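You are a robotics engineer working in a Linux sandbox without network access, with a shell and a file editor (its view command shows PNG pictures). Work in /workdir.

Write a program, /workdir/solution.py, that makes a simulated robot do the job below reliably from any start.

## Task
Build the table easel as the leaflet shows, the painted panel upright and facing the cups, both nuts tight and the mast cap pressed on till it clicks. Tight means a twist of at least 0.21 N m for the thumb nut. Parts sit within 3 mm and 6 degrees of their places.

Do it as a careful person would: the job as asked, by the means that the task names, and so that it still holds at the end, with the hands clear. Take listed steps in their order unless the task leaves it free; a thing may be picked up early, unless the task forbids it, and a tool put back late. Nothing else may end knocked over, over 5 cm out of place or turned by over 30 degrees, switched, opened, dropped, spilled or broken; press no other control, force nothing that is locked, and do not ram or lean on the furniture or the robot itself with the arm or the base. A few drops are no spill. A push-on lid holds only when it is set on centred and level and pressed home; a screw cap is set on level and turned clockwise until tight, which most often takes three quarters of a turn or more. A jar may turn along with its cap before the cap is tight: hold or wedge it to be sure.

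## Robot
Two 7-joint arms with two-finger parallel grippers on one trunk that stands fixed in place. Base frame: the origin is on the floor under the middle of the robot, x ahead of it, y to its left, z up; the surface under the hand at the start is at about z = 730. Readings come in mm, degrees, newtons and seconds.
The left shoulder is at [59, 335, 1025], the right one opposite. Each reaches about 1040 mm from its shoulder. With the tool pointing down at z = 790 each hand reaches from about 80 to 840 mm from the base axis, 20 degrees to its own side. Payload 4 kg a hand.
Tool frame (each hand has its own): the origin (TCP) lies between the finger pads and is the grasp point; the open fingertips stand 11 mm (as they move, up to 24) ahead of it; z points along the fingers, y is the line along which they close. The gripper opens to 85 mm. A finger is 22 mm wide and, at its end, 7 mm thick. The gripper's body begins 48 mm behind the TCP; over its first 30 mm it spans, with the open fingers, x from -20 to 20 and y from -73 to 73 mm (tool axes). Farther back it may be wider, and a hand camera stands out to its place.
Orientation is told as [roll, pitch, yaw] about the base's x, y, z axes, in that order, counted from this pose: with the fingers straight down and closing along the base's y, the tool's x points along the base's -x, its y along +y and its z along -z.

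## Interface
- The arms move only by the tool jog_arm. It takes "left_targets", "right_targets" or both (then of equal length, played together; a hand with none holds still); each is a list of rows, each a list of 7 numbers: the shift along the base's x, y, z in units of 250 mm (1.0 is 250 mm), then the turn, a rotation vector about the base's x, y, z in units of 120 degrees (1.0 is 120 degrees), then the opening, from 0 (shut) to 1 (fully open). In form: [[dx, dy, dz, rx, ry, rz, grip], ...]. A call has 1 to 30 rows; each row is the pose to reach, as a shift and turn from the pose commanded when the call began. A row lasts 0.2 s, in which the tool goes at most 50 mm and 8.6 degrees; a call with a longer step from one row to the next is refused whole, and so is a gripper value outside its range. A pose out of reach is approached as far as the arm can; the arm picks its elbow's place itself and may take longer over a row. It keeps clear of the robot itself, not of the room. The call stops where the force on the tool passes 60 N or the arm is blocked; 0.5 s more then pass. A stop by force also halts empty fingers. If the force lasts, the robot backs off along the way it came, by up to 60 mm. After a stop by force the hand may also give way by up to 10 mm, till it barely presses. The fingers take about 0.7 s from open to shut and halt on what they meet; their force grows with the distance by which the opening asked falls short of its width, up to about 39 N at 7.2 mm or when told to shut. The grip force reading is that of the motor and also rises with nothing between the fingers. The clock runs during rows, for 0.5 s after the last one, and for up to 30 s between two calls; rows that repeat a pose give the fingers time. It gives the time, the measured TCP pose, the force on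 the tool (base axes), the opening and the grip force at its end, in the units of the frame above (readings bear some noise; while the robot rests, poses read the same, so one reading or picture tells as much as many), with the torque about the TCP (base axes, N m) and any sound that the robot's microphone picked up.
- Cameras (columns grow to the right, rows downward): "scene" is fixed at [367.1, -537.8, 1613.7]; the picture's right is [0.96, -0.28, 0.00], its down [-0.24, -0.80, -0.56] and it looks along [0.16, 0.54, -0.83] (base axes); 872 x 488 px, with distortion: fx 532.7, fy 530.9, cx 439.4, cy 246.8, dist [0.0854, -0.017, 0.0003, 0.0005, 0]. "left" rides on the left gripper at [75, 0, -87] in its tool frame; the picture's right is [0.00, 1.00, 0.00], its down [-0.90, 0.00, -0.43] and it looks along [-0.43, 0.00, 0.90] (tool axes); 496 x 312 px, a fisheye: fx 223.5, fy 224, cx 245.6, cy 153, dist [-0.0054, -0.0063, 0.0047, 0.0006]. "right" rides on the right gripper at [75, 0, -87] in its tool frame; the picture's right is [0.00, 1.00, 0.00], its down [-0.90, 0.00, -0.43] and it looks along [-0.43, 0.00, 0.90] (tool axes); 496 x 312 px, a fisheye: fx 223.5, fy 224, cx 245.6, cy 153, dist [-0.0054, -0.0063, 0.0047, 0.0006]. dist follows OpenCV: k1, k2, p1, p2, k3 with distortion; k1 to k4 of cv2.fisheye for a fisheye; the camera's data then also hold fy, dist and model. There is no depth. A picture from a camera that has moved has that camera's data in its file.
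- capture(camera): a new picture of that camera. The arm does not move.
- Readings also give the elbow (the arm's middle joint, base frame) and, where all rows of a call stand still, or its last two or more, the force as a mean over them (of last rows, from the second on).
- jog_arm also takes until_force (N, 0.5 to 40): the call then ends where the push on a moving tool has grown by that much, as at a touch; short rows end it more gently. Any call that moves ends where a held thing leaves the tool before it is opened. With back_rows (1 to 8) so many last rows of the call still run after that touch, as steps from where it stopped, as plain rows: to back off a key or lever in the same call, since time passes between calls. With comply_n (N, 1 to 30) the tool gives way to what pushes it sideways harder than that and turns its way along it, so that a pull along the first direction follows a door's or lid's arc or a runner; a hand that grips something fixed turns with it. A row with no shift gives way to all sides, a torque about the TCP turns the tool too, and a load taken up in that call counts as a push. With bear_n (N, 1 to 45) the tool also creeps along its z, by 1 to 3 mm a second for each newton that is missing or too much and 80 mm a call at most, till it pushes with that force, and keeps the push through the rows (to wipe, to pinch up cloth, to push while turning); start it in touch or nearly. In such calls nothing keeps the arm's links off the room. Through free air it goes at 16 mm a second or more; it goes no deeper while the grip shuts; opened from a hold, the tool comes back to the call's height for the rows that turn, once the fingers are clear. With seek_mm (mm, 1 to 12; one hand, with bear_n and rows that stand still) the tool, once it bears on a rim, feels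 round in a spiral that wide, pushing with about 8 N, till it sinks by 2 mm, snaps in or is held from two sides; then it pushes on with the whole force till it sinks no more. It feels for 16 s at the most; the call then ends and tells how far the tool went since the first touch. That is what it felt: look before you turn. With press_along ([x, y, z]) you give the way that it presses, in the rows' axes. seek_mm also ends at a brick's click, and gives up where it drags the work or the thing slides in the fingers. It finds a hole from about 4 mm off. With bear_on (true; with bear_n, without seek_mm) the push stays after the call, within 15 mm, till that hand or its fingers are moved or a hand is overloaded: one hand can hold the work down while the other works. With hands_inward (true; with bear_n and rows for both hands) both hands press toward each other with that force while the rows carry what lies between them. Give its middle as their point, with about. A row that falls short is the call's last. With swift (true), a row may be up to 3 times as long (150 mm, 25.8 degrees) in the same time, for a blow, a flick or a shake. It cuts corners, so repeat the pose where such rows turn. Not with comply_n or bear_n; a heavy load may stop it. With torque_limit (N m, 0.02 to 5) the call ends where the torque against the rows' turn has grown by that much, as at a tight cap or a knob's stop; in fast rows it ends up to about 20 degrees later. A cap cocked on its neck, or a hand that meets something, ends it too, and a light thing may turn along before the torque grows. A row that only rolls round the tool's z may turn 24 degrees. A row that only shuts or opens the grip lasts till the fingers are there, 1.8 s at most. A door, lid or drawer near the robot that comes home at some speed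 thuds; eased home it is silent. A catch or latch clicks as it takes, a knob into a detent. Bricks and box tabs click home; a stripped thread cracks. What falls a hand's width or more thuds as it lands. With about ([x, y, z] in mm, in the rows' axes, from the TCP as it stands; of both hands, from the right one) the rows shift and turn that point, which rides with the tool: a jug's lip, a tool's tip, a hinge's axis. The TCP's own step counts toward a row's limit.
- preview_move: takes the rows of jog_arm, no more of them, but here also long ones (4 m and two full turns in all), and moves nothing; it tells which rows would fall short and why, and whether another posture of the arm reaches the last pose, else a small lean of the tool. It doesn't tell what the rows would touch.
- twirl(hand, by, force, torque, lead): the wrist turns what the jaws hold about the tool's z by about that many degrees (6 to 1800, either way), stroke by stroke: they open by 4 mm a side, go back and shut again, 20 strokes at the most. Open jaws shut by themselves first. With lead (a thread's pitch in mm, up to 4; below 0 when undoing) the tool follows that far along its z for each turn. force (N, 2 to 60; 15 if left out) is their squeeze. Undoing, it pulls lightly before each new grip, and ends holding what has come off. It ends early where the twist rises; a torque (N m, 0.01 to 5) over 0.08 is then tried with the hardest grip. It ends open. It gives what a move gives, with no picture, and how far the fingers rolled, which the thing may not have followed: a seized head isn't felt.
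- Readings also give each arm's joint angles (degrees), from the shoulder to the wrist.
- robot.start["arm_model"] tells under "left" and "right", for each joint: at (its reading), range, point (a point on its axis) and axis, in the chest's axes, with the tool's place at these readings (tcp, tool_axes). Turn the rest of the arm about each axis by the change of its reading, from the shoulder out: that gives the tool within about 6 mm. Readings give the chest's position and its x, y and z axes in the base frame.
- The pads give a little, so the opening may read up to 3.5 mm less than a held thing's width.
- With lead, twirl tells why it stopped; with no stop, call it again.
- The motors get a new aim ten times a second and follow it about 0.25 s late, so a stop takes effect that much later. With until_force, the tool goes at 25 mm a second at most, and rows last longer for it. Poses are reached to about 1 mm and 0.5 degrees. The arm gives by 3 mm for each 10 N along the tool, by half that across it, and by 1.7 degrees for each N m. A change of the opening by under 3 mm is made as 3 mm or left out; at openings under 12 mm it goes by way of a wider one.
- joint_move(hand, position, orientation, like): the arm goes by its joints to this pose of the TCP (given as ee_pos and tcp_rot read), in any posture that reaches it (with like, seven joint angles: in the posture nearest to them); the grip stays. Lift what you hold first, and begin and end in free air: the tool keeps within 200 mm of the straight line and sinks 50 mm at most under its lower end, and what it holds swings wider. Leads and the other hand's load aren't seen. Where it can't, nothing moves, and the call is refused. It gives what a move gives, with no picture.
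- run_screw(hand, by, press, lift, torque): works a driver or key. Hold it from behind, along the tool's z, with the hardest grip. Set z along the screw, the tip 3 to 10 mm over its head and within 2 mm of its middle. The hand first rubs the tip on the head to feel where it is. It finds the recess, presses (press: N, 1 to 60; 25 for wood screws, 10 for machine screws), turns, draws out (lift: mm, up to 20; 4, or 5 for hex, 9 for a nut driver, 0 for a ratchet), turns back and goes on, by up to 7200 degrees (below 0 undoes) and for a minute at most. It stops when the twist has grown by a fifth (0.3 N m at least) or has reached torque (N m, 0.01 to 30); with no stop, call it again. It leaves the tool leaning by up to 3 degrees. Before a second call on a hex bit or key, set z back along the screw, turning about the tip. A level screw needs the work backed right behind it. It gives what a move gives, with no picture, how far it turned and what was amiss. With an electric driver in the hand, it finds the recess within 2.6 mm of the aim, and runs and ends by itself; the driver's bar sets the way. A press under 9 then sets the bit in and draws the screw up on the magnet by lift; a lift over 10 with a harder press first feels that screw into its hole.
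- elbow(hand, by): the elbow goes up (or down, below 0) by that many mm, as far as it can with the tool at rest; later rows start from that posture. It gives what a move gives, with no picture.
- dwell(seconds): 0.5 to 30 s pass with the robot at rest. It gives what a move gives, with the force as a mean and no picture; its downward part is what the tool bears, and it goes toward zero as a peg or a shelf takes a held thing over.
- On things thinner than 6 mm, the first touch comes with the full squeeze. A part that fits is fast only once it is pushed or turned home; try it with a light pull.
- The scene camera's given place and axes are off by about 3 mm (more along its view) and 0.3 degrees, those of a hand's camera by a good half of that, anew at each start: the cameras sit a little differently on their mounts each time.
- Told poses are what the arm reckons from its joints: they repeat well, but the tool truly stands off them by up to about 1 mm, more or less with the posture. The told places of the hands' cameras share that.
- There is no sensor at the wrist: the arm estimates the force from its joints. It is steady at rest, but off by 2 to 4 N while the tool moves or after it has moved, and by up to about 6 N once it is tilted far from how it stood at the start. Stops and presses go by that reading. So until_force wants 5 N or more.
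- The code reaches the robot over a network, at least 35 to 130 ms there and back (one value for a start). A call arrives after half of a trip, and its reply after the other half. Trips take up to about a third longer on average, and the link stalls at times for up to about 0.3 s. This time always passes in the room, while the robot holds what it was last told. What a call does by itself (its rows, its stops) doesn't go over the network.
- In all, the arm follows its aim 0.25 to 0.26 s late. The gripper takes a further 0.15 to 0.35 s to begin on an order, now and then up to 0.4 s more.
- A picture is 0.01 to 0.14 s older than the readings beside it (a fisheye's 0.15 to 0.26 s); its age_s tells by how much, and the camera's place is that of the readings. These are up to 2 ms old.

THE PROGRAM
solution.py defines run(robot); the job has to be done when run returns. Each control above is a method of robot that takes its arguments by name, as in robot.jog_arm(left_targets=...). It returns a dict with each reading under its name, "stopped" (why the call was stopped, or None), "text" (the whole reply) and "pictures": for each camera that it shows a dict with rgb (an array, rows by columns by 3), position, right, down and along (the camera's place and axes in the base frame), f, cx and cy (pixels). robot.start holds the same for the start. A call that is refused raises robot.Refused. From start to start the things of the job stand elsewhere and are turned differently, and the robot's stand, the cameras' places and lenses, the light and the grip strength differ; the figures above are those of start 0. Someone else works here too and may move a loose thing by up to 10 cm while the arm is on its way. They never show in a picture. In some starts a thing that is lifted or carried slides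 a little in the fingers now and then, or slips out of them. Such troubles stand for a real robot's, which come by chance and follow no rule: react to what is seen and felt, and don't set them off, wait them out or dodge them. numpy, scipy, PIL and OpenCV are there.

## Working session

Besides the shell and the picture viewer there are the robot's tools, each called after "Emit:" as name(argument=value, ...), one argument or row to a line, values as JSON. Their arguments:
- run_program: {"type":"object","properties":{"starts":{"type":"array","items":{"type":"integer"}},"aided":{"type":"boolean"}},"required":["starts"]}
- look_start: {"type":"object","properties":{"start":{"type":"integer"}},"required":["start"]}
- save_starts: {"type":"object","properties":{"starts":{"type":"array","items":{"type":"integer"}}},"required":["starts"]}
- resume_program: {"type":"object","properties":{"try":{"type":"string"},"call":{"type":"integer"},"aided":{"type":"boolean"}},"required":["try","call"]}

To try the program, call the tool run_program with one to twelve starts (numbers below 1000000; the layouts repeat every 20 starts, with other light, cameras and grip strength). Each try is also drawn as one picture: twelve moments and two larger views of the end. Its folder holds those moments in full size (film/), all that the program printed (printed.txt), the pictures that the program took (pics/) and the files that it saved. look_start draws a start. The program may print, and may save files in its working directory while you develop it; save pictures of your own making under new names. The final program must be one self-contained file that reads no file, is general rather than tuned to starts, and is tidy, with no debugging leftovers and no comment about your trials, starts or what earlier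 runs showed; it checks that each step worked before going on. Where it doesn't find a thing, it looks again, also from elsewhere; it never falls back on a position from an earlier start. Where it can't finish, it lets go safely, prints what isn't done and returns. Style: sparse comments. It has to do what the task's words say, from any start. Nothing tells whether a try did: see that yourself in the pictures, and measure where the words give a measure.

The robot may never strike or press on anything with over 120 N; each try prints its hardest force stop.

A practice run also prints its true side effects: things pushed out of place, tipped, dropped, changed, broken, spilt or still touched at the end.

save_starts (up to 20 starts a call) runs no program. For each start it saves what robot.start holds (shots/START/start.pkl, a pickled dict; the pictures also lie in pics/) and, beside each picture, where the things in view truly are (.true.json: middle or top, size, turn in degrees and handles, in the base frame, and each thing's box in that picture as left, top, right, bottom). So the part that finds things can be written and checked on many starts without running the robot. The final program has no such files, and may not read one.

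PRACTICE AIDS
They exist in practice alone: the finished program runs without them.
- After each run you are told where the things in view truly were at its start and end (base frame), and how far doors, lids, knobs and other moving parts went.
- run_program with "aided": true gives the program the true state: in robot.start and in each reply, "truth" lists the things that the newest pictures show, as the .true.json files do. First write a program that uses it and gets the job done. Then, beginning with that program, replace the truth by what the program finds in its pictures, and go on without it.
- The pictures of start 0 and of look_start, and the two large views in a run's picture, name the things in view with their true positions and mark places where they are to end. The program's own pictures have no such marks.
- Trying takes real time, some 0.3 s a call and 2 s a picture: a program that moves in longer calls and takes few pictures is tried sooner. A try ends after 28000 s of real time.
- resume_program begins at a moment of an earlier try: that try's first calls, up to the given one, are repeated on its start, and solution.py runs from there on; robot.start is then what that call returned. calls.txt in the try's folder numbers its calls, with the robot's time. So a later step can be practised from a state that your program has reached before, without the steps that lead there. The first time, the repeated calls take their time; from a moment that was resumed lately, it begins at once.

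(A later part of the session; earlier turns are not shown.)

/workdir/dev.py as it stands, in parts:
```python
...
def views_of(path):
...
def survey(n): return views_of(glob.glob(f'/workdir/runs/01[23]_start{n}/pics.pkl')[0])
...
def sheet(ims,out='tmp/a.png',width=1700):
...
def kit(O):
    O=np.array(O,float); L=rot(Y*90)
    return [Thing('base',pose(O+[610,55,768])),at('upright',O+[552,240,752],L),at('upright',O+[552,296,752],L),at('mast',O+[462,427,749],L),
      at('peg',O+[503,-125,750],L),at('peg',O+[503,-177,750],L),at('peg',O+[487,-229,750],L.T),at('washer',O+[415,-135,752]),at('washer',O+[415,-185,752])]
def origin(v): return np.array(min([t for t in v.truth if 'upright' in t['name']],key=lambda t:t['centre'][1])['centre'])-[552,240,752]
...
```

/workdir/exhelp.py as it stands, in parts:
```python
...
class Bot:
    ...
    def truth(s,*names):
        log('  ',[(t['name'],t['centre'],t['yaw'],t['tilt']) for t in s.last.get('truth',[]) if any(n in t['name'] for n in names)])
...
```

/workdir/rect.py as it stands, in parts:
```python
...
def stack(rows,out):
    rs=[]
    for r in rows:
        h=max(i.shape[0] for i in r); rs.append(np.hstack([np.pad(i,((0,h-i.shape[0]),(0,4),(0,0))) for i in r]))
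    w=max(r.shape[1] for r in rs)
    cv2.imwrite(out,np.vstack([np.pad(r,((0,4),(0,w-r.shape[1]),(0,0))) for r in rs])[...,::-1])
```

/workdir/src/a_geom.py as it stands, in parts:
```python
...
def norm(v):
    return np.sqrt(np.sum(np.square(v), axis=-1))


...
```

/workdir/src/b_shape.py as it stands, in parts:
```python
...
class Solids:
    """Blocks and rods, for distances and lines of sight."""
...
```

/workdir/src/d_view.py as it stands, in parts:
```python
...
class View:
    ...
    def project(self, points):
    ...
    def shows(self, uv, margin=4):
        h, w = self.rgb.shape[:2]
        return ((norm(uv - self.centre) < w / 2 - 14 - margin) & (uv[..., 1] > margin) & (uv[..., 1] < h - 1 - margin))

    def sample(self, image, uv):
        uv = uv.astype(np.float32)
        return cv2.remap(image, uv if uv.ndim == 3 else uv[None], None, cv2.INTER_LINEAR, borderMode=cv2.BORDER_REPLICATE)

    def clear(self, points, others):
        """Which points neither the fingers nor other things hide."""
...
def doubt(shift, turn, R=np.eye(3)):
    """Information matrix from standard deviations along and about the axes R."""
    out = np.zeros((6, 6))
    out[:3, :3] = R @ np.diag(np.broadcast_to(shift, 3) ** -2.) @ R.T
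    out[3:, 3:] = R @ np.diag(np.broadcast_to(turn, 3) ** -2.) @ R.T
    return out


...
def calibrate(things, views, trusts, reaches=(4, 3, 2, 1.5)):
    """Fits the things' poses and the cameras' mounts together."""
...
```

```bash
cd /workdir && cat exhelp.py ex1.py ex2.py; cat mont.py showall.sh show.sh; cat shots/1/*.true.json | head -c 3000; ls shots/1 shots/1/pics
```

```text
LOG=open('log.txt','w',buffering=1)
def log(*a): print(*a,file=LOG)
def Ry(a): return Rot.from_euler('y',a,degrees=True).as_matrix()
def Rx(a): return Rot.from_euler('x',a,degrees=True).as_matrix()
def Rz(a): return Rot.from_euler('z',a,degrees=True).as_matrix()
class Bot:
    def __init__(s, robot):
        s.r = robot; s.last = dict(robot.start); s.pics=[]
        s.grip = {h:(0.0 if s.last[h+'_grasp_force']>5 else min(1,s.last[h+'_opening']/85)) for h in ('left','right')}
        s.cmd={h:s.pose(h) for h in ('left','right')}
    def upd(s, o):
        s.last.update(o); return o
    def pose(s, h):
        return np.array(s.last[h+'_ee_pos']), rpy2R(s.last[h+'_tcp_rot'])
    def sync(s,h): s.cmd[h]=s.pose(h)
    def rel(s,h,d,n=1,rv=(0,0,0),hold=0,**kw):
        rows=[[float(x) for x in list(np.array(d)*(i+1)/n/250)+list(np.array(rv)*(i+1)/n/120)+[s.grip[h]]] for i in range(n)]
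        o=s.upd(s.r.jog_arm(**{h+'_targets': rows+rows[-1:]*hold}, **kw))
        p,R=s.cmd[h]; s.cmd[h]=(p+d,Rot.from_rotvec(np.array(rv,float),degrees=True).as_matrix()@R)
        if o['stopped'] or 'out of reach' in o['text'] or 'bear_n' in kw or 'comply_n' in kw or 'about' in kw: s.sync(h)
        if o['stopped']: log('STOP',o['stopped'][12:70])
        elif not kw and np.linalg.norm(d)>20:
            e=s.pose(h)[0]-s.cmd[h][0]; r=Rot.from_matrix(s.pose(h)[1]@s.cmd[h][1].T).magnitude()
            if np.linalg.norm(e)>1.3 or r>0.007: s.sync(h)
        return o
    def move(s, h, p=None, R=None, g=None, step=45, **kw):
        p0, Rc = s.cmd[h]
        p = p0 if p is None else np.array(p, float); R = Rc if R is None else R
        if g is not None: s.grip[h] = g/85
        rv = Rot.from_matrix(R@Rc.T).as_rotvec(degrees=True); d = p-p0
        n = int(max(1, np.ceil(np.linalg.norm(d)/step), np.ceil(np.linalg.norm(rv)/8)))
        o=s.rel(h,d,n,rv,**kw)
        if np.linalg.norm(s.pose(h)[0]-p)>4 and not kw: log('SHORT of %s'%p,s.pose(h)[0])
        return o
    def cap(s, cam):
        o = s.upd(s.r.capture(camera=cam)); c = dict(o['pictures'][cam]); 
        c['hands']={h:(*s.pose(h),s.last[h+'_opening']) for h in ('left','right')}; c['cam']=cam; c['truth']=o.get('truth')
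        s.pics.append(c); log('pic',len(s.pics)-1); return c
    def say(s, tag, h):
        o=s.last; ex=[l[:160] for l in o['text'].split('\n') if not l.startswith(('left_','right_','chest','t:','left joints','right joints','stopped'))]
        log(tag,'t',o['t'],o[h+'_ee_pos'],o[h+'_tcp_rot'],'F',o[h+'_ft_force'],'M',o[h+'_moment'],'op',o[h+'_opening'],o[h+'_grasp_force'],*ex)
    def jaw(s,h,w):
        s.grip[h]=w/85; return s.rel(h,[0,0,0],1,hold=1)
    def truth(s,*names):
        log('  ',[(t['name'],t['centre'],t['yaw'],t['tilt']) for t in s.last.get('truth',[]) if any(n in t['name'] for n in names)])
    def save(s): pickle.dump(s.pics, open('pics.pkl','wb'))
def push(b,h,d,f=12,tag='in'):
    n=int(np.ceil(np.linalg.norm(d)/4)); b.rel(h,np.array(d,float),n,until_force=f); b.say(tag,h)
def to(b,h,p,f=12,tag='in'): push(b,h,np.array(p)-b.cmd[h][0],f,tag)
def uprights(b,O):
    h='left'
    for y0,y1 in [(240,-35),(296,145)]:
        R=rpy2R([0,40,0])
        b.move(h,O+[570,y0,850],R,g=36)
        b.move(h,O+[570,y0,770.0],R)
        b.jaw(h,0)
        b.move(h,O+[570,y0,900],R)
        R=rpy2R([0,-50,0])
        b.move(h,O+[592,y1,930],R)
        b.move(h,O+[592,y1,892],R)
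        to(b,h,O+[592,y1,865])
        b.jaw(h,40)
        b.rel(h,np.array([-60,0,55]),2)
        b.move(h,O+[500,y1+100,1000],rpy2R([0,-20,0]))
    b.truth('upright')
def run(robot):
    b = Bot(robot); T=robot.start['truth']
    get=lambda n:[t for t in T if n in t['name']]
    O=np.array(min(get('upright'),key=lambda t:t['centre'][1])['centre'])-[552,240,752]
    rail=get('rail')[0]; mode='C' if abs(rail['yaw'])>20 else ('B' if get('clamp')[0]['tilt']<1 else 'A')
    b.move('right', [450,-300,1050],R0)
    uprights(b,O); R9=Rz(90)@R0
    if mode=='A':
        b.move('left',[450,350,1050],R0)
        h='right'
        for y0,y1 in [(-125,145),(-177,-35)]:
            R=Ry(-25)@R0; off=np.array([-21,0,19.5]); P=O+[495,y0,750]+off
            b.move(h,P+[0,0,60],R,g=34); b.move(h,P,R); b.jaw(h,0); b.move(h,P+[0,0,70],R)
            Q=O+[600,y1,800]+off
            b.move(h,Q+[-34,0,0],R); to(b,h,Q+[1,0,0],6)
            b.jaw(h,30); b.rel(h,np.array([-30,0,50]),2); b.move(h,[450,-100,900])
        b.move(h,[450,-300,1050],R0)
        h='left'; R=R9
        b.move(h,O+[425,77,860],R,g=70); b.move(h,O+[425,77,765]); b.jaw(h,0); b.say('ledge',h); b.cap(h)
        b.move(h,O+[425,77,990]); b.move(h,O+[603,77,990]); b.cap(h)
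        b.move(h,O+[603,77,942]); b.cap(h); b.truth('ledge','upright')
        to(b,h,O+[603,77,925],7); b.cap(h); b.truth('ledge','upright')
        if not b.last['stopped']:
            b.move(h,O+[603,77,840]); b.say('low',h); to(b,h,O+[603,77,826],7)
        b.cap(h); b.truth('ledge','upright','peg')
        b.jaw(h,66); b.rel(h,np.array([0,0,170]),4); b.cap(h); b.truth('ledge','upright','peg')
        b.move(h,[450,350,1050],R0)
        h='right'; R=Rz(-90)@R0; P=np.array(get('panel')[0]['centre'])
        b.move(h,P+[0,-30,170],R,g=30); b.cap(h); b.move(h,P+[3,-30,75]); b.jaw(h,0); b.say('panel',h); b.cap(h); b.truth('panel')
        b.move(h,P+[3,-30,170]); b.cap(h); b.truth('panel')
        b.move(h,O+[589,25,1000]); b.cap(h); b.truth('panel')
        pz=[t for t in b.last['truth'] if 'panel' in t['name'] and 'clamp' not in t['name']][0]
        to(b,h,O+[589,25,965],6); b.cap(h); b.truth('panel','ledge')
        b.jaw(h,30); b.rel(h,np.array([0,0,60]),2); b.cap(h); b.truth('panel','ledge')
        c=get('cup')[0]['centre']
        b.move(h,[c[0],c[1],900],R0,g=55); b.move(h,[c[0],c[1],778]); b.jaw(h,0); b.say('cup',h)
        b.move(h,[c[0],c[1],850]); b.move(h,O+[530,19,850],Ry(-15)@R0) ; b.cap(h); b.truth('cup')
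    else:
        h='left'; P=np.array(rail['centre'])
        b.move(h,P+[0,0,100],Rz(rail['yaw']%180)@R0,g=42); b.move(h,P+[0,0,15]); b.jaw(h,0); b.say('rail',h)
        b.move(h,P+[0,0,247]); b.move(h,O+[610,55,1000],R9); b.move(h,O+[610,55,984]); b.cap(h)
        to(b,h,O+[610,55,936],7); b.cap(h); b.truth('rail','upright')
        b.jaw(h,42); b.rel(h,np.array([0,0,80]),2); b.cap(h); b.truth('rail','upright')
        if mode=='B':
            b.move(h,[450,350,1050],R0); h='right'
            b.move(h,O+[415,-135,850],R0,g=38); b.move(h,O+[415,-135,773]); b.jaw(h,0)
            b.move(h,O+[450,-135,1000]); b.move(h,O+[610,-35,1000]); b.move(h,O+[610,-35,982]); b.cap(h)
            to(b,h,O+[610,-35,960],5); b.jaw(h,38); b.rel(h,np.array([0,0,50]),2); b.cap(h); b.truth('washer')
            P=np.array(min(get('nut'),key=lambda t:t['centre'][1])['centre'])
            b.move(h,P+[0,0,250]);b.move(h,P+[0,0,100],Rz(-90)@R0,g=44); b.move(h,P+[0,0,18]); b.jaw(h,0); b.say('nut',h); b.cap(h)
            b.move(h,P+[0,0,250]); b.move(h,O+[610,-35,1000]); b.move(h,O+[610,-35,984]); b.cap(h); b.truth('nut')
            to(b,h,O+[610,-35,965],5); b.cap(h); b.truth('nut')
            for i in range(4):
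                o=b.upd(robot.twirl(hand=h,by=[360,1080,1800,1800][i],force=20,torque=0.3,lead=1.0)); b.say('twirl',h); log(o['stopped']); b.cap(h); b.truth('nut','upright')
                if o['stopped']: break
            b.sync(h); b.grip[h]=0.5; b.rel(h,np.array([0,0,60]),2); b.cap(h); b.truth('nut','upright')
        else:
            R=rpy2R([0,30,0])
            b.move(h,O+[485,427,850],R,g=38); b.move(h,O+[485,427,769.5]); b.jaw(h,0); b.say('mast',h); b.cap(h)
            b.move(h,O+[485,427,1000]); R=rpy2R([0,-60,0])
            b.move(h,O+[589.5,55,1040],R); b.move(h,O+[589.5,55,1008]); b.cap(h); b.truth('mast')
            to(b,h,O+[589.5,55,978],10); b.cap(h); b.truth('mast')
            b.jaw(h,40); b.rel(h,np.array([-60,0,55]),2); b.cap(h); b.truth('mast')
            b.move(h,[400,330,1000],Ry(20)@R0,g=40); b.move(h,[400,330,850]); c=b.cap(h)
            im=c['rgb'].astype(int); m=((im[...,0]<130)&(im[...,0]>im[...,2]+22)&(im[...,0]>1.35*im[...,1])).astype(np.uint8); m[190:]=0
            m=cv2.morphologyEx(m,cv2.MORPH_OPEN,np.ones((9,9))); n,l,st,ce=cv2.connectedComponentsWithStats(m)
            k=min(range(1,n),key=lambda k:np.hypot(*(ce[k]-[246,140]))); P=onplane(c,ce[k],755); log('cap',P,st[k])
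            b.move(h,P+[0,0,60],R0); b.cap(h); b.move(h,P+[0,0,17]); b.jaw(h,0); b.say('cap',h); b.cap(h)
            b.move(h,P+[0,0,300]); b.move(h,O+[610,55,1060]); b.move(h,O+[610,55,1036]); b.cap(h)
            for f in (6,10,10): to(b,h,O+[610,55,1010],f); log(b.last.get('sound'),[k for k in b.last if 'sound' in k or 'hear' in k])
            b.cap(h); b.jaw(h,40); b.rel(h,np.array([0,0,50]),2); b.jaw(h,8); b.cap(h)
            for f in (15,15,15): push(b,h,[0,0,-50 if b.cmd[h][0][2]>1055 else -8],f,'press')
            b.rel(h,np.array([-50,0,40]),2); b.cap(h)
    b.cap('scene'); b.save()
def push(b,h,d,f=12,tag='in'):
    n=int(np.ceil(np.linalg.norm(d)/4)); b.rel(h,np.array(d,float),n,until_force=f); b.say(tag,h)
def to(b,h,p,f=12,tag='in'): push(b,h,np.array(p)-b.cmd[h][0],f,tag)
def uprights(b,O):
    h='left'
    for y0,y1 in [(240,-35),(296,145)]:
        R=rpy2R([0,40,0])
        b.move(h,O+[570,y0,850],R,g=36)
        b.move(h,O+[570,y0,770.0],R)
        b.jaw(h,0)
        b.move(h,O+[570,y0,900],R)
        R=rpy2R([0,-50,0])
        b.move(h,O+[592,y1,930],R)
        b.move(h,O+[592,y1,892],R)
        to(b,h,O+[592,y1,865])
        b.jaw(h,40)
        b.rel(h,np.array([-60,0,55]),2)
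        b.move(h,O+[500,y1+100,1000],rpy2R([0,-20,0]))
    b.truth('upright')

def show(b,h,gap,y0=40):
    s=1 if h=='left' else -1; o='right' if s>0 else 'left'
    b.move(o,[470,-s*200,980],Rx(s*90)@R0,g=85)
    p=b.cmd[h][0]; b.move(h,[p[0],p[1],960]); b.move(h,[470,s*y0,960],Rx(-s*90)@R0)
    b.move(o,[470,s*(y0-gap),960]); b.cap(o); b.cap(h)
    for R in (Rz(35)@Rx(-s*90),Rz(-35)@Rx(-s*90),Rx(-s*50)):
        b.move(h,None,R@R0); b.rel(h,[0,0,0]); b.cap(o)
    b.move(o,[470,-s*250,980]); b.move(h,None,R0)
def pick(b,h,P,R,w):
    P=np.array(P,float); b.move(h,[P[0],P[1],900],R,g=w); b.move(h,P); b.jaw(h,0); b.say('pick',h)
def put(b,h,P,R,w):
    P=np.array(P,float); b.move(h,[P[0],P[1],930],R); b.move(h,P+[0,0,1]); b.jaw(h,w); b.move(h,[P[0],P[1],900])
def run(robot):
    b = Bot(robot); T=robot.start['truth']
    get=lambda n:[t for t in T if n in t['name']]
    O=np.array(min(get('upright'),key=lambda t:t['centre'][1])['centre'])-[552,240,752]
    x=robot.start['left_ee_pos'][0]; R9=Rz(90)@R0
    b.move('right', [450,-300,1050],R0)
    if abs(x-433.2)<.3:
        h='left'; P=np.array(get('clamp')[0]['centre'])
        for d,R in (([-20,0,70],R0),([-60,0,40],Ry(-30)@R0),([0,50,50],Rx(-45)@R0),([20,0,70],Ry(20)@R0)):
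            b.move(h,P+d,R); b.rel(h,[0,0,0]); b.cap(h)
        pick(b,h,P+[0,0,22],R0,56); show(b,h,85); put(b,h,P+[0,0,22],R0,56)
        b.move(h,[420,400,900],Ry(20)@R0,g=40); b.rel(h,[0,0,0]); c=b.cap(h)
        im=c['rgb'].astype(int); m=((im[...,0]<140)&(im[...,0]>im[...,2]+22)&(im[...,0]>1.35*im[...,1])).astype(np.uint8); m[190:]=0
        vv,uu=np.mgrid[:312,:496]; W=onplane(c,np.stack([uu,vv],-1),750); m[(W[...,0]<300)|(W[...,1]>600)|(W[...,1]<250)]=0
        m=cv2.morphologyEx(m,cv2.MORPH_OPEN,np.ones((7,7))); n,l,st,ce=cv2.connectedComponentsWithStats(m)
        if n>1:
            k=1+np.argmax(st[1:,4]); P=onplane(c,ce[k],755); log('cap',P,st[k])
            for d,R in (([0,0,50],R0),([-25,0,35],Ry(-30)@R0)):
                b.move(h,P+d,R); b.rel(h,[0,0,0]); b.cap(h)
            pick(b,h,P+[0,0,17],R0,44); show(b,h,85)
    elif abs(x-482.6)<.3:
        h='left'; P=O+[425,55,765]; pick(b,h,P,R9,70)
        b.move(h,P+[0,0,200]); b.move(h,[430,100,960],R0); show(b,h,120,70); b.move(h,[400,55,960],R9); put(b,h,P,R9,70); b.move(h,[450,300,1000],R0)
        h='right'
        P=np.array(get('nut')[0]['centre'])+[0,0,18]; pick(b,h,P,R0,44); show(b,h,85); put(b,h,P,R0,44)
        P=np.array(get('cup')[0]['centre'])+[0,0,20]; pick(b,h,P,R0,54); show(b,h,90); put(b,h,P,R0,54)
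    else:
        own=abs(x-489.9)>.3 or robot.start['pictures']['left']['f']!=F5
        rail=get('rail')[0]; uprights(b,O)
        h='left'; P=np.array(rail['centre'])
        b.move(h,P+[0,0,100],Rz(rail['yaw']%180)@R0,g=42); b.move(h,P+[0,0,15]); b.jaw(h,0); b.say('rail',h)
        b.move(h,P+[0,0,247]); b.move(h,O+[610,55,1000],R9); b.move(h,O+[610,55,984]); b.cap(h)
        for d in ([0,0],[1.5,0],[-1.5,0],[0,1.5],[0,-1.5],[1.5,1.5],[-1.5,1.5],[1.5,-1.5],[-1.5,-1.5]):
            b.move(h,O+[610+d[0],55+d[1],984]); to(b,h,O+[610+d[0],55+d[1],936],6)
            if b.pose(h)[0][2]<945: break
        b.jaw(h,42); b.rel(h,np.array([0,0,80]),2); b.truth('rail','upright')
        b.move(h,[450,350,1050],R0); h='right'
        b.move(h,O+[415,-135,850],R0,g=38); b.move(h,O+[415,-135,773]); b.jaw(h,0)
        b.move(h,O+[450,-135,1000]); b.move(h,O+[610,-35,1000]); b.move(h,O+[610,-35,982]); b.cap(h)
        to(b,h,O+[610,-35,961],5); b.jaw(h,38); b.rel(h,np.array([0,0,50]),2); b.cap(h); b.truth('washer')
        P=np.array(min(get('nut'),key=lambda t:t['centre'][1])['centre'])
        b.move(h,P+[0,0,250]);b.move(h,P+[0,0,100],R0,g=44); b.move(h,P+[0,0,18]); b.jaw(h,0); b.say('nut',h)
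        b.move(h,P+[0,0,250]); b.move(h,O+[610,-35,1000]); b.move(h,O+[610,-35,984]); b.cap(h); b.truth('nut')
        to(b,h,O+[610,-35,960],5); b.cap(h); b.truth('nut')
        if not own:
            for i in range(4):
                o=b.upd(robot.twirl(hand=h,by=[360,720,1080,1080][i],force=20,torque=0.3,lead=1.0)); b.say('twirl',h); log(o['stopped']); b.cap(h); b.truth('nut','upright')
                if o['stopped']: break
            b.sync(h); b.grip[h]=0.5
        else:
            for i in range(7):
                n=13; sg=-1
                rows=[[0,0,-1.0*(k+1)/n/250,0,0,sg*23.5*(k+1)/120,0] for k in range(n)]
                o=b.upd(robot.jog_arm(right_targets=rows,torque_limit=0.3)); b.say('turn',h); log(o['stopped'],o['right_joint angles'])
                if o['stopped']: b.sync(h); break
                b.cmd[h]=(b.cmd[h][0]+[0,0,-1],Rz(sg*23.5*n)@b.cmd[h][1])
                b.jaw(h,36); b.say('open',h)
                rows=[[0,0,0,0,0,-sg*23.5*(k+1)/120,36/85] for k in range(n)]
                o=b.upd(robot.jog_arm(right_targets=rows)); b.cmd[h]=(b.cmd[h][0],Rz(-sg*23.5*n)@b.cmd[h][1]); b.say('back',h)
                b.cap(h); b.truth('nut'); b.jaw(h,0); b.say('shut',h)
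            b.jaw(h,40)
        b.rel(h,np.array([0,0,60]),2); b.cap(h); b.truth('nut','upright')
    b.save()
F5=223.5
import sys,pickle,cv2,numpy as np
def mont(ims,out='tmp/a.png',cols=2,s=1.7):
    ims=[cv2.resize(i,None,fx=s,fy=s,interpolation=cv2.INTER_CUBIC) for i in ims]
    while len(ims)%cols: ims.append(ims[0]*0)
    a=np.vstack([np.hstack(ims[i:i+cols]) for i in range(0,len(ims),cols)])
    cv2.imwrite(out,a[...,::-1])
if __name__=='__main__':
    p=pickle.load(open(sys.argv[1],'rb'))
    mont([p[int(i)]['rgb'][:240] for i in sys.argv[3:]],sys.argv[2])
for d in runs/$1*; do echo $d; grep -v '^pic' $d/log.txt | sed "s/, /,/g; s/\.0\b//g; s/easel //g; s/'//g" | cut -c1-${2:-300}; done
#!/bin/bash
d=$(ls -d runs/* | tail -1); echo $d; sed 's/, /,/g' $d/log.txt | cut -c1-${2:-260}  | tail -${1:-200}
shots/1:
pics
start.pkl

shots/1/pics:
000_left.json
000_left.png
000_left.true.json
000_right.json
000_right.png
000_right.true.json
000_scene.json
000_scene.png
000_scene.true.jsoncat: 'shots/1/*.true.json': No such file or directory
```

```bash
cd /workdir && cat > t6.py <<'E'
from dev import *
n=int(sys.argv[1]); V=survey(n)
sheet([v.rgb for v in V],width=2100)
for t in V[0].truth: print(t['name'],np.array(t['centre']),t.get('size'),t.get('turn'))
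print(V[0].truth[0])
E
python t6.py 11
```

```text
easel upright [502. 190. 752.] [20.0, 20.0, 204.0] None
thick washer [ 365. -185.  752.] [22.0, 22.0, 4.0] None
white water cup [ 365. -318.  759.] [38.0, 38.0, 34.0] None
easel upright [502. 246. 752.] [20.0, 20.0, 204.0] None
thick washer [ 365. -235.  752.] [22.0, 22.0, 4.0] None
white water cup [ 639. -165.  759.] [38.0, 38.0, 34.0] None
dark peg [ 453. -175.  750.] [16.0, 16.0, 44.0] None
dark peg [ 453. -227.  750.] [16.0, 16.0, 44.0] None
dark peg [ 437. -279.  750.] [16.0, 16.0, 44.0] None
grooved ledge [375.   5. 757.] [228.0, 50.0, 30.0] None
easel cross rail [402. 457. 743.] [220.0, 26.0, 22.0] None
short mast [412. 377. 749.] [22.0, 14.0, 86.0] None
painted panel [ 599. -295.  817.] [120.0, 4.0, 150.0] None
panel clamp [620. 347. 749.] [40.0, 52.0, 23.0] None
thumb nut [ 316. -135.  742.] [28.0, 28.0, 14.0] None
thumb nut [ 500. -439.  744.] [28.0, 28.0, 14.0] None
{'name': 'easel upright', 'centre': [502.0, 190.0, 752.0], 'size': [20.0, 20.0, 204.0], 'yaw': -90.0, 'tilt': 90, 'foot_top_z': [742.0, 762.0]}
```

View /workdir/tmp/a.png

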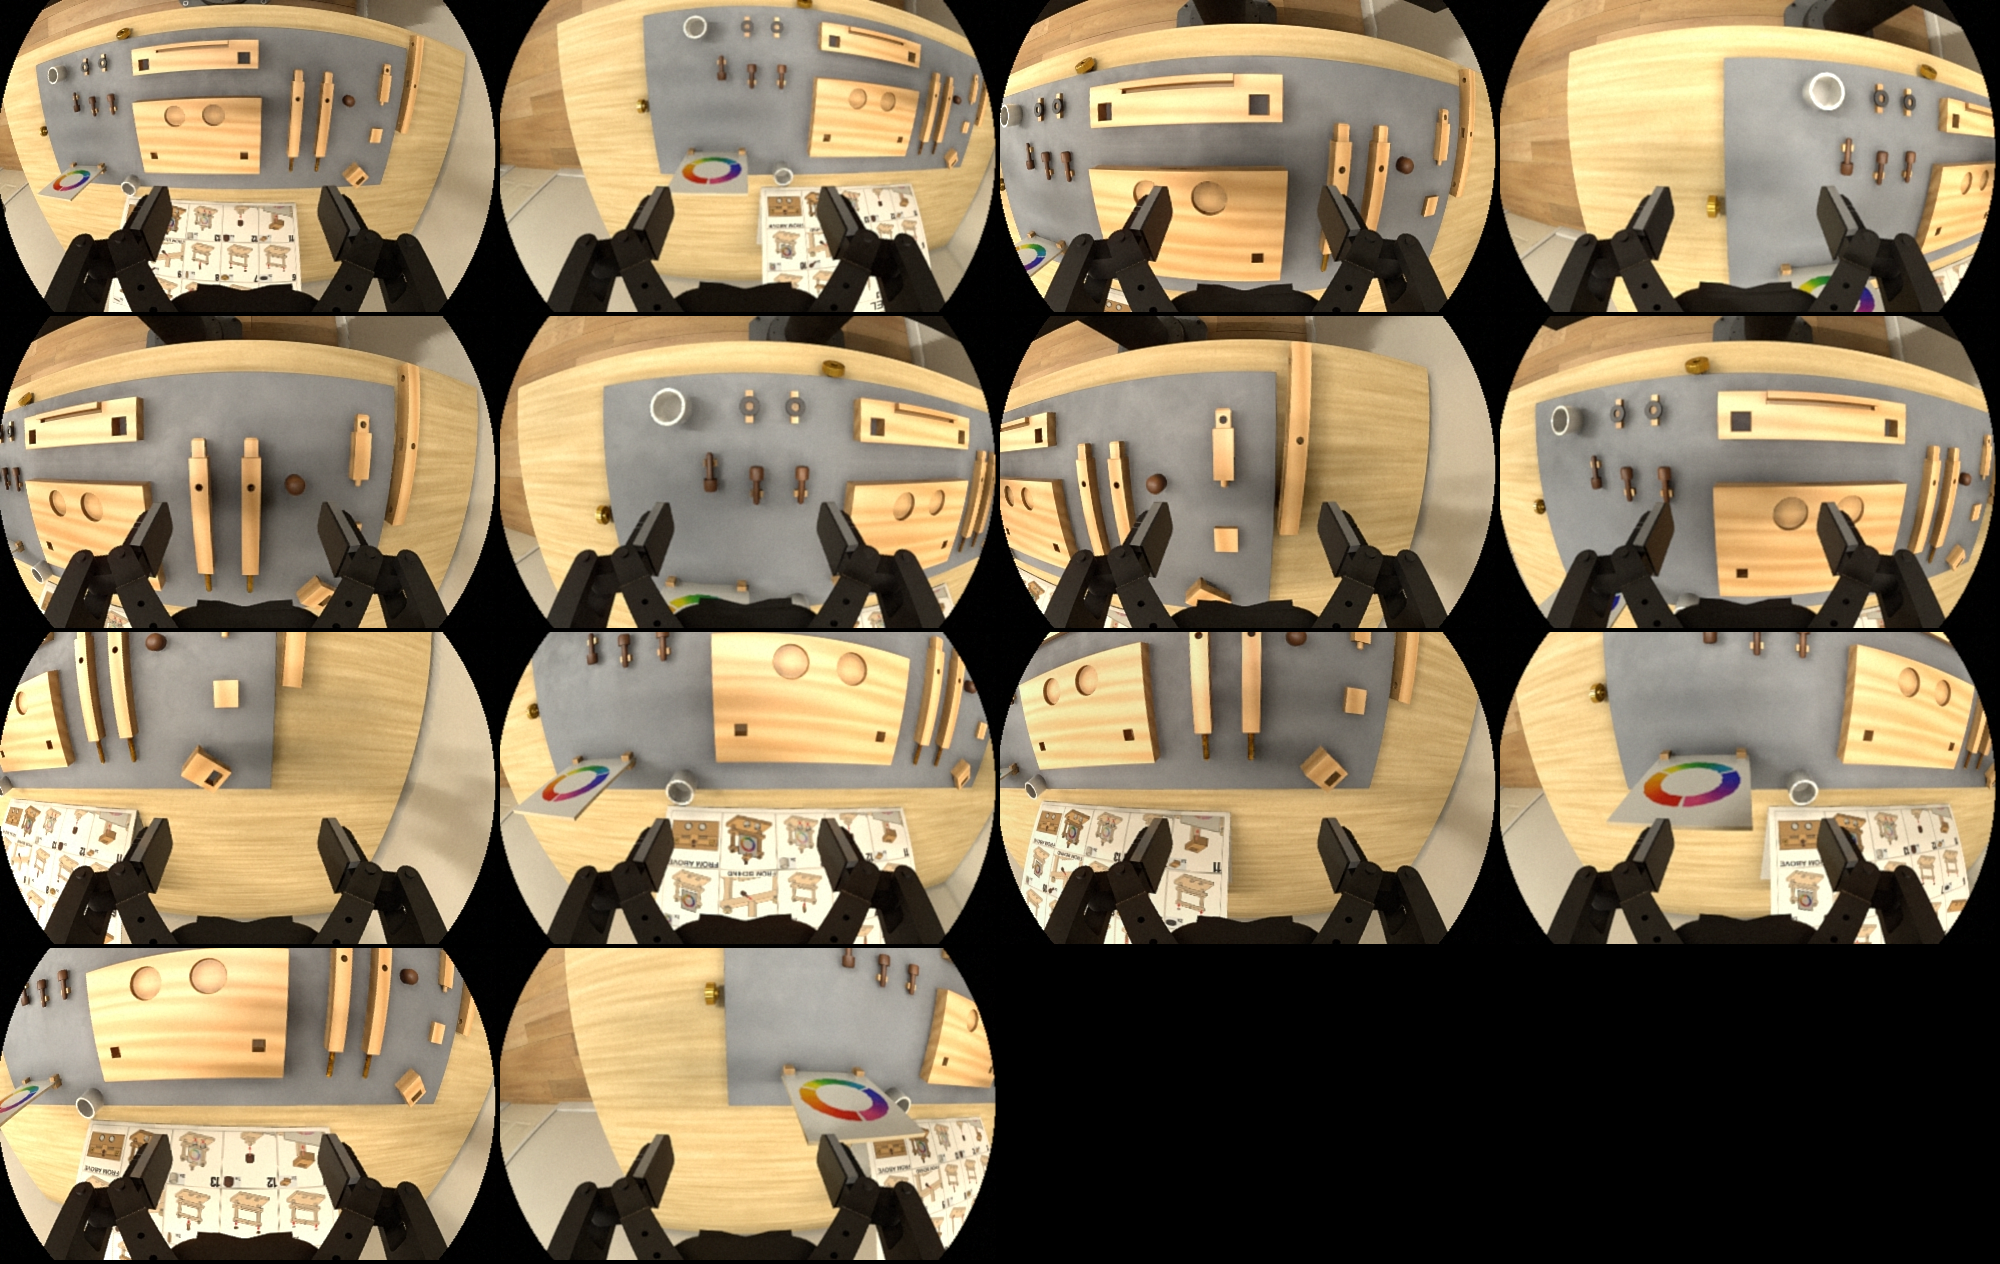

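```bash
cd /workdir && cat > t7.py <<'E'
from dev import *
for n in range(20):
    V=survey(n); O=origin(V[0]); T={}
    for v in V:
        for t in v.truth: T[(t['name'],tuple(t['centre']))]=t
    s='%d O%s '%(n,O[:2].astype(int).tolist())
    for (name,c),t in sorted(T.items()):
        k=[k for k in ('ledge','rail','clamp','cap','cup','nut') if k in name]
        if k: s+=' %s(%d,%d,%d|%d,%d)'%(k[0],c[0]-O[0],c[1]-O[1],c[2]-700,t['yaw'],t['tilt'])
    print(s)
E
python t7.py
```

```text
0 O[50, 0]  rail(540,360,53|0,0) ledge(424,84,57|-78,0) clamp(568,427,53|-90,0) nut(365,-255,40|-131,29) nut(460,-333,49|132,0) cup(526,-297,59|78,0) cup(739,-235,47|-93,0)
1 O[0, 0]  rail(540,360,53|0,0) ledge(425,55,57|-90,0) clamp(612,495,46|111,19) nut(454,-384,42|-116,50) nut(505,-270,49|-13,0) cup(559,-340,59|136,0) cup(651,-141,59|17,0)
2 O[0, 100]  rail(466,500,46|0,31) ledge(425,55,57|-90,0) clamp(558,397,53|-38,0) nut(384,-309,49|111,0) nut(547,-250,49|75,0) cup(443,-340,59|-175,0) cup(745,155,49|-94,90)
3 O[-50, 100]  rail(540,360,53|0,0) ledge(425,55,57|-90,0) clamp(606,503,43|11,25) nut(376,-206,49|88,0) nut(556,-336,49|113,0) cup(521,-277,59|151,0) cup(595,-233,59|110,0)
4 O[-100, -100]  rail(495,360,53|-172,0) ledge(377,83,57|-83,0) clamp(627,468,49|51,11) nut(562,-318,49|12,0) nut(583,-108,49|128,0) cup(464,-357,59|58,0) cup(651,-143,59|-47,0)
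5 O[-50, 0]  rail(673,451,53|-47,0) ledge(425,55,57|-90,0) clamp(522,484,49|-79,11) nut(364,-119,40|74,29) nut(463,-353,49|153,0) cup(540,-325,59|-26,0) cup(597,-257,59|149,0)
6 O[-50, 0]  rail(540,360,53|0,0) ledge(425,55,57|-90,0) clamp(423,497,43|-25,25) nut(402,-227,49|-13,0) nut(440,-273,49|-95,0) cup(509,-304,59|-84,0) cup(601,-315,59|-45,0)
7 O[50, 50]  rail(540,360,53|0,0) ledge(425,55,57|-90,0) clamp(598,457,52|-145,14) nut(489,-388,44|177,90) nut(583,-299,49|78,0) cup(380,-341,59|-88,0) cup(639,-354,59|99,0)
8 O[-50, -50]  rail(479,374,53|-6,0) ledge(411,5,57|95,0) clamp(557,492,47|61,28) nut(530,-299,49|179,0) nut(539,-366,49|137,0) cup(579,-236,59|-130,0) cup(691,58,59|-177,0)
9 O[50, 100]  rail(540,360,53|0,0) ledge(425,55,57|-90,0) clamp(552,483,47|-24,27) nut(456,-289,49|-64,0) nut(491,-369,49|71,0) cup(569,-415,49|-5,90) cup(730,-59,52|-86,70)
10 O[-100, 100]  rail(540,360,53|0,0) ledge(394,179,57|-88,0) clamp(549,501,44|-85,24) nut(492,-373,49|102,0) nut(562,-299,49|-74,0) cup(579,-414,49|-2,90) cup(725,-273,52|134,22)
11 O[-50, -50]  rail(452,507,43|177,90) ledge(425,55,57|-90,0) clamp(670,397,49|-39,11) nut(366,-85,42|-93,50) nut(550,-389,44|178,90) cup(415,-268,59|-75,0) cup(689,-115,59|152,0)
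12 O[-50, 0]  rail(540,360,53|0,0) ledge(375,79,57|80,0) clamp(568,427,53|-90,0) nut(468,-52,49|-5,0) nut(551,-234,49|148,0) cup(530,-338,59|59,0) cup(704,-212,59|-149,0)
13 O[50, 50]  rail(608,382,53|4,0) ledge(430,89,57|97,0) clamp(656,486,44|176,6) nut(378,-317,49|116,0) nut(457,-361,49|72,0) cup(520,-371,59|31,0) cup(638,-135,59|178,0)
14 O[100, -50]  rail(444,389,53|179,0) ledge(385,67,57|-92,0) clamp(662,498,43|-11,25) nut(366,-382,40|106,27) nut(590,-220,49|146,0) cup(508,-391,53|86,27) cup(742,-224,47|164,0)
15 O[0, 0]  rail(540,360,53|0,0) ledge(425,91,57|-74,0) clamp(549,499,45|94,23) nut(366,-357,42|-107,50) nut(457,-340,49|25,0) cup(524,-357,59|96,0) cup(606,-277,59|-83,0)
16 O[100, 50]  rail(540,360,53|0,0) ledge(398,71,57|-70,0) clamp(586,441,53|83,0) nut(400,-229,49|31,0) nut(559,-288,49|131,0) cup(469,-365,59|161,0) cup(745,-116,49|-87,90)
17 O[50, 50]  rail(540,360,53|0,0) ledge(425,55,57|-90,0) cap(546,453,53|164,0) clamp(387,483,44|-96,0) nut(404,-365,49|-164,0) nut(586,-192,49|-121,0) cup(473,-296,59|-15,0) cup(726,-274,47|142,0)
18 O[0, 50]  rail(565,357,53|9,0) ledge(425,55,57|-90,0) clamp(404,325,49|76,11) nut(366,-167,42|-17,52) nut(568,-271,49|94,0) cup(392,-356,59|121,0) cup(726,-199,47|36,0)
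19 O[-50, 100]  rail(488,358,53|2,0) ledge(368,46,56|81,15) clamp(680,474,49|-50,11) nut(552,-387,44|180,90) nut(586,-311,49|10,0) cup(451,-360,59|-88,0) cup(699,-112,59|177,0)
```

```bash
cd /workdir
cat > t8.py <<'E'
from dev import *
V=[v for v in views_of('runs/004_start1/pics.pkl') if v]
print(len(V))
T=kit([0,0,0]); calibrate(T,V,[doubt(.1,.1)]*len(T),(6,4,3,2,1.5))
def ortho(v,x,y,z,s=5):
    xs=np.arange(x[0],x[1],1/s); ys=np.arange(y[0],y[1],1/s)
    P=np.stack([*np.meshgrid(xs,ys,indexing='ij'),np.full((len(xs),len(ys)),z)],-1)
    im=v.sample(v.rgb,v.project(P)).copy()
    im[::10*s,::4]=(0,0,255); im[::4,::10*s]=(0,0,255)
    return im
def best(p,n=2):
    c=[v for v in V if v.shows(v.project(np.array([p],float)),20)[0] and v.clear(np.array([p],float),[])[0]]
    return sorted(c,key=lambda v:norm(v.T[:3,3]-p))[:n]
ims=[]
for v in best([415,-135,750]): ims.append(ortho(v,(390,440),(-160,-110),750)); print(v.T[:3,3])
for v in best([503,-177,750]): ims.append(ortho(v,(470,540),(-200,-150),746)); print(v.T[:3,3])
for v in best([640,-245,760]): ims.append(ortho(v,(610,690),(-320,-170),756,4)); print(v.T[:3,3])
sheet(ims,width=1300)
E
python t8.py
```

```text
29
[ 375.48 -170.01  872.2 ]
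[ 399.68 -160.11  913.65]
[ 485.88 -169.61  914.35]
[ 375.48 -170.01  872.2 ]
[581.88 -35.81 929.75]
[ 447.12 -245.41  974.46]
```

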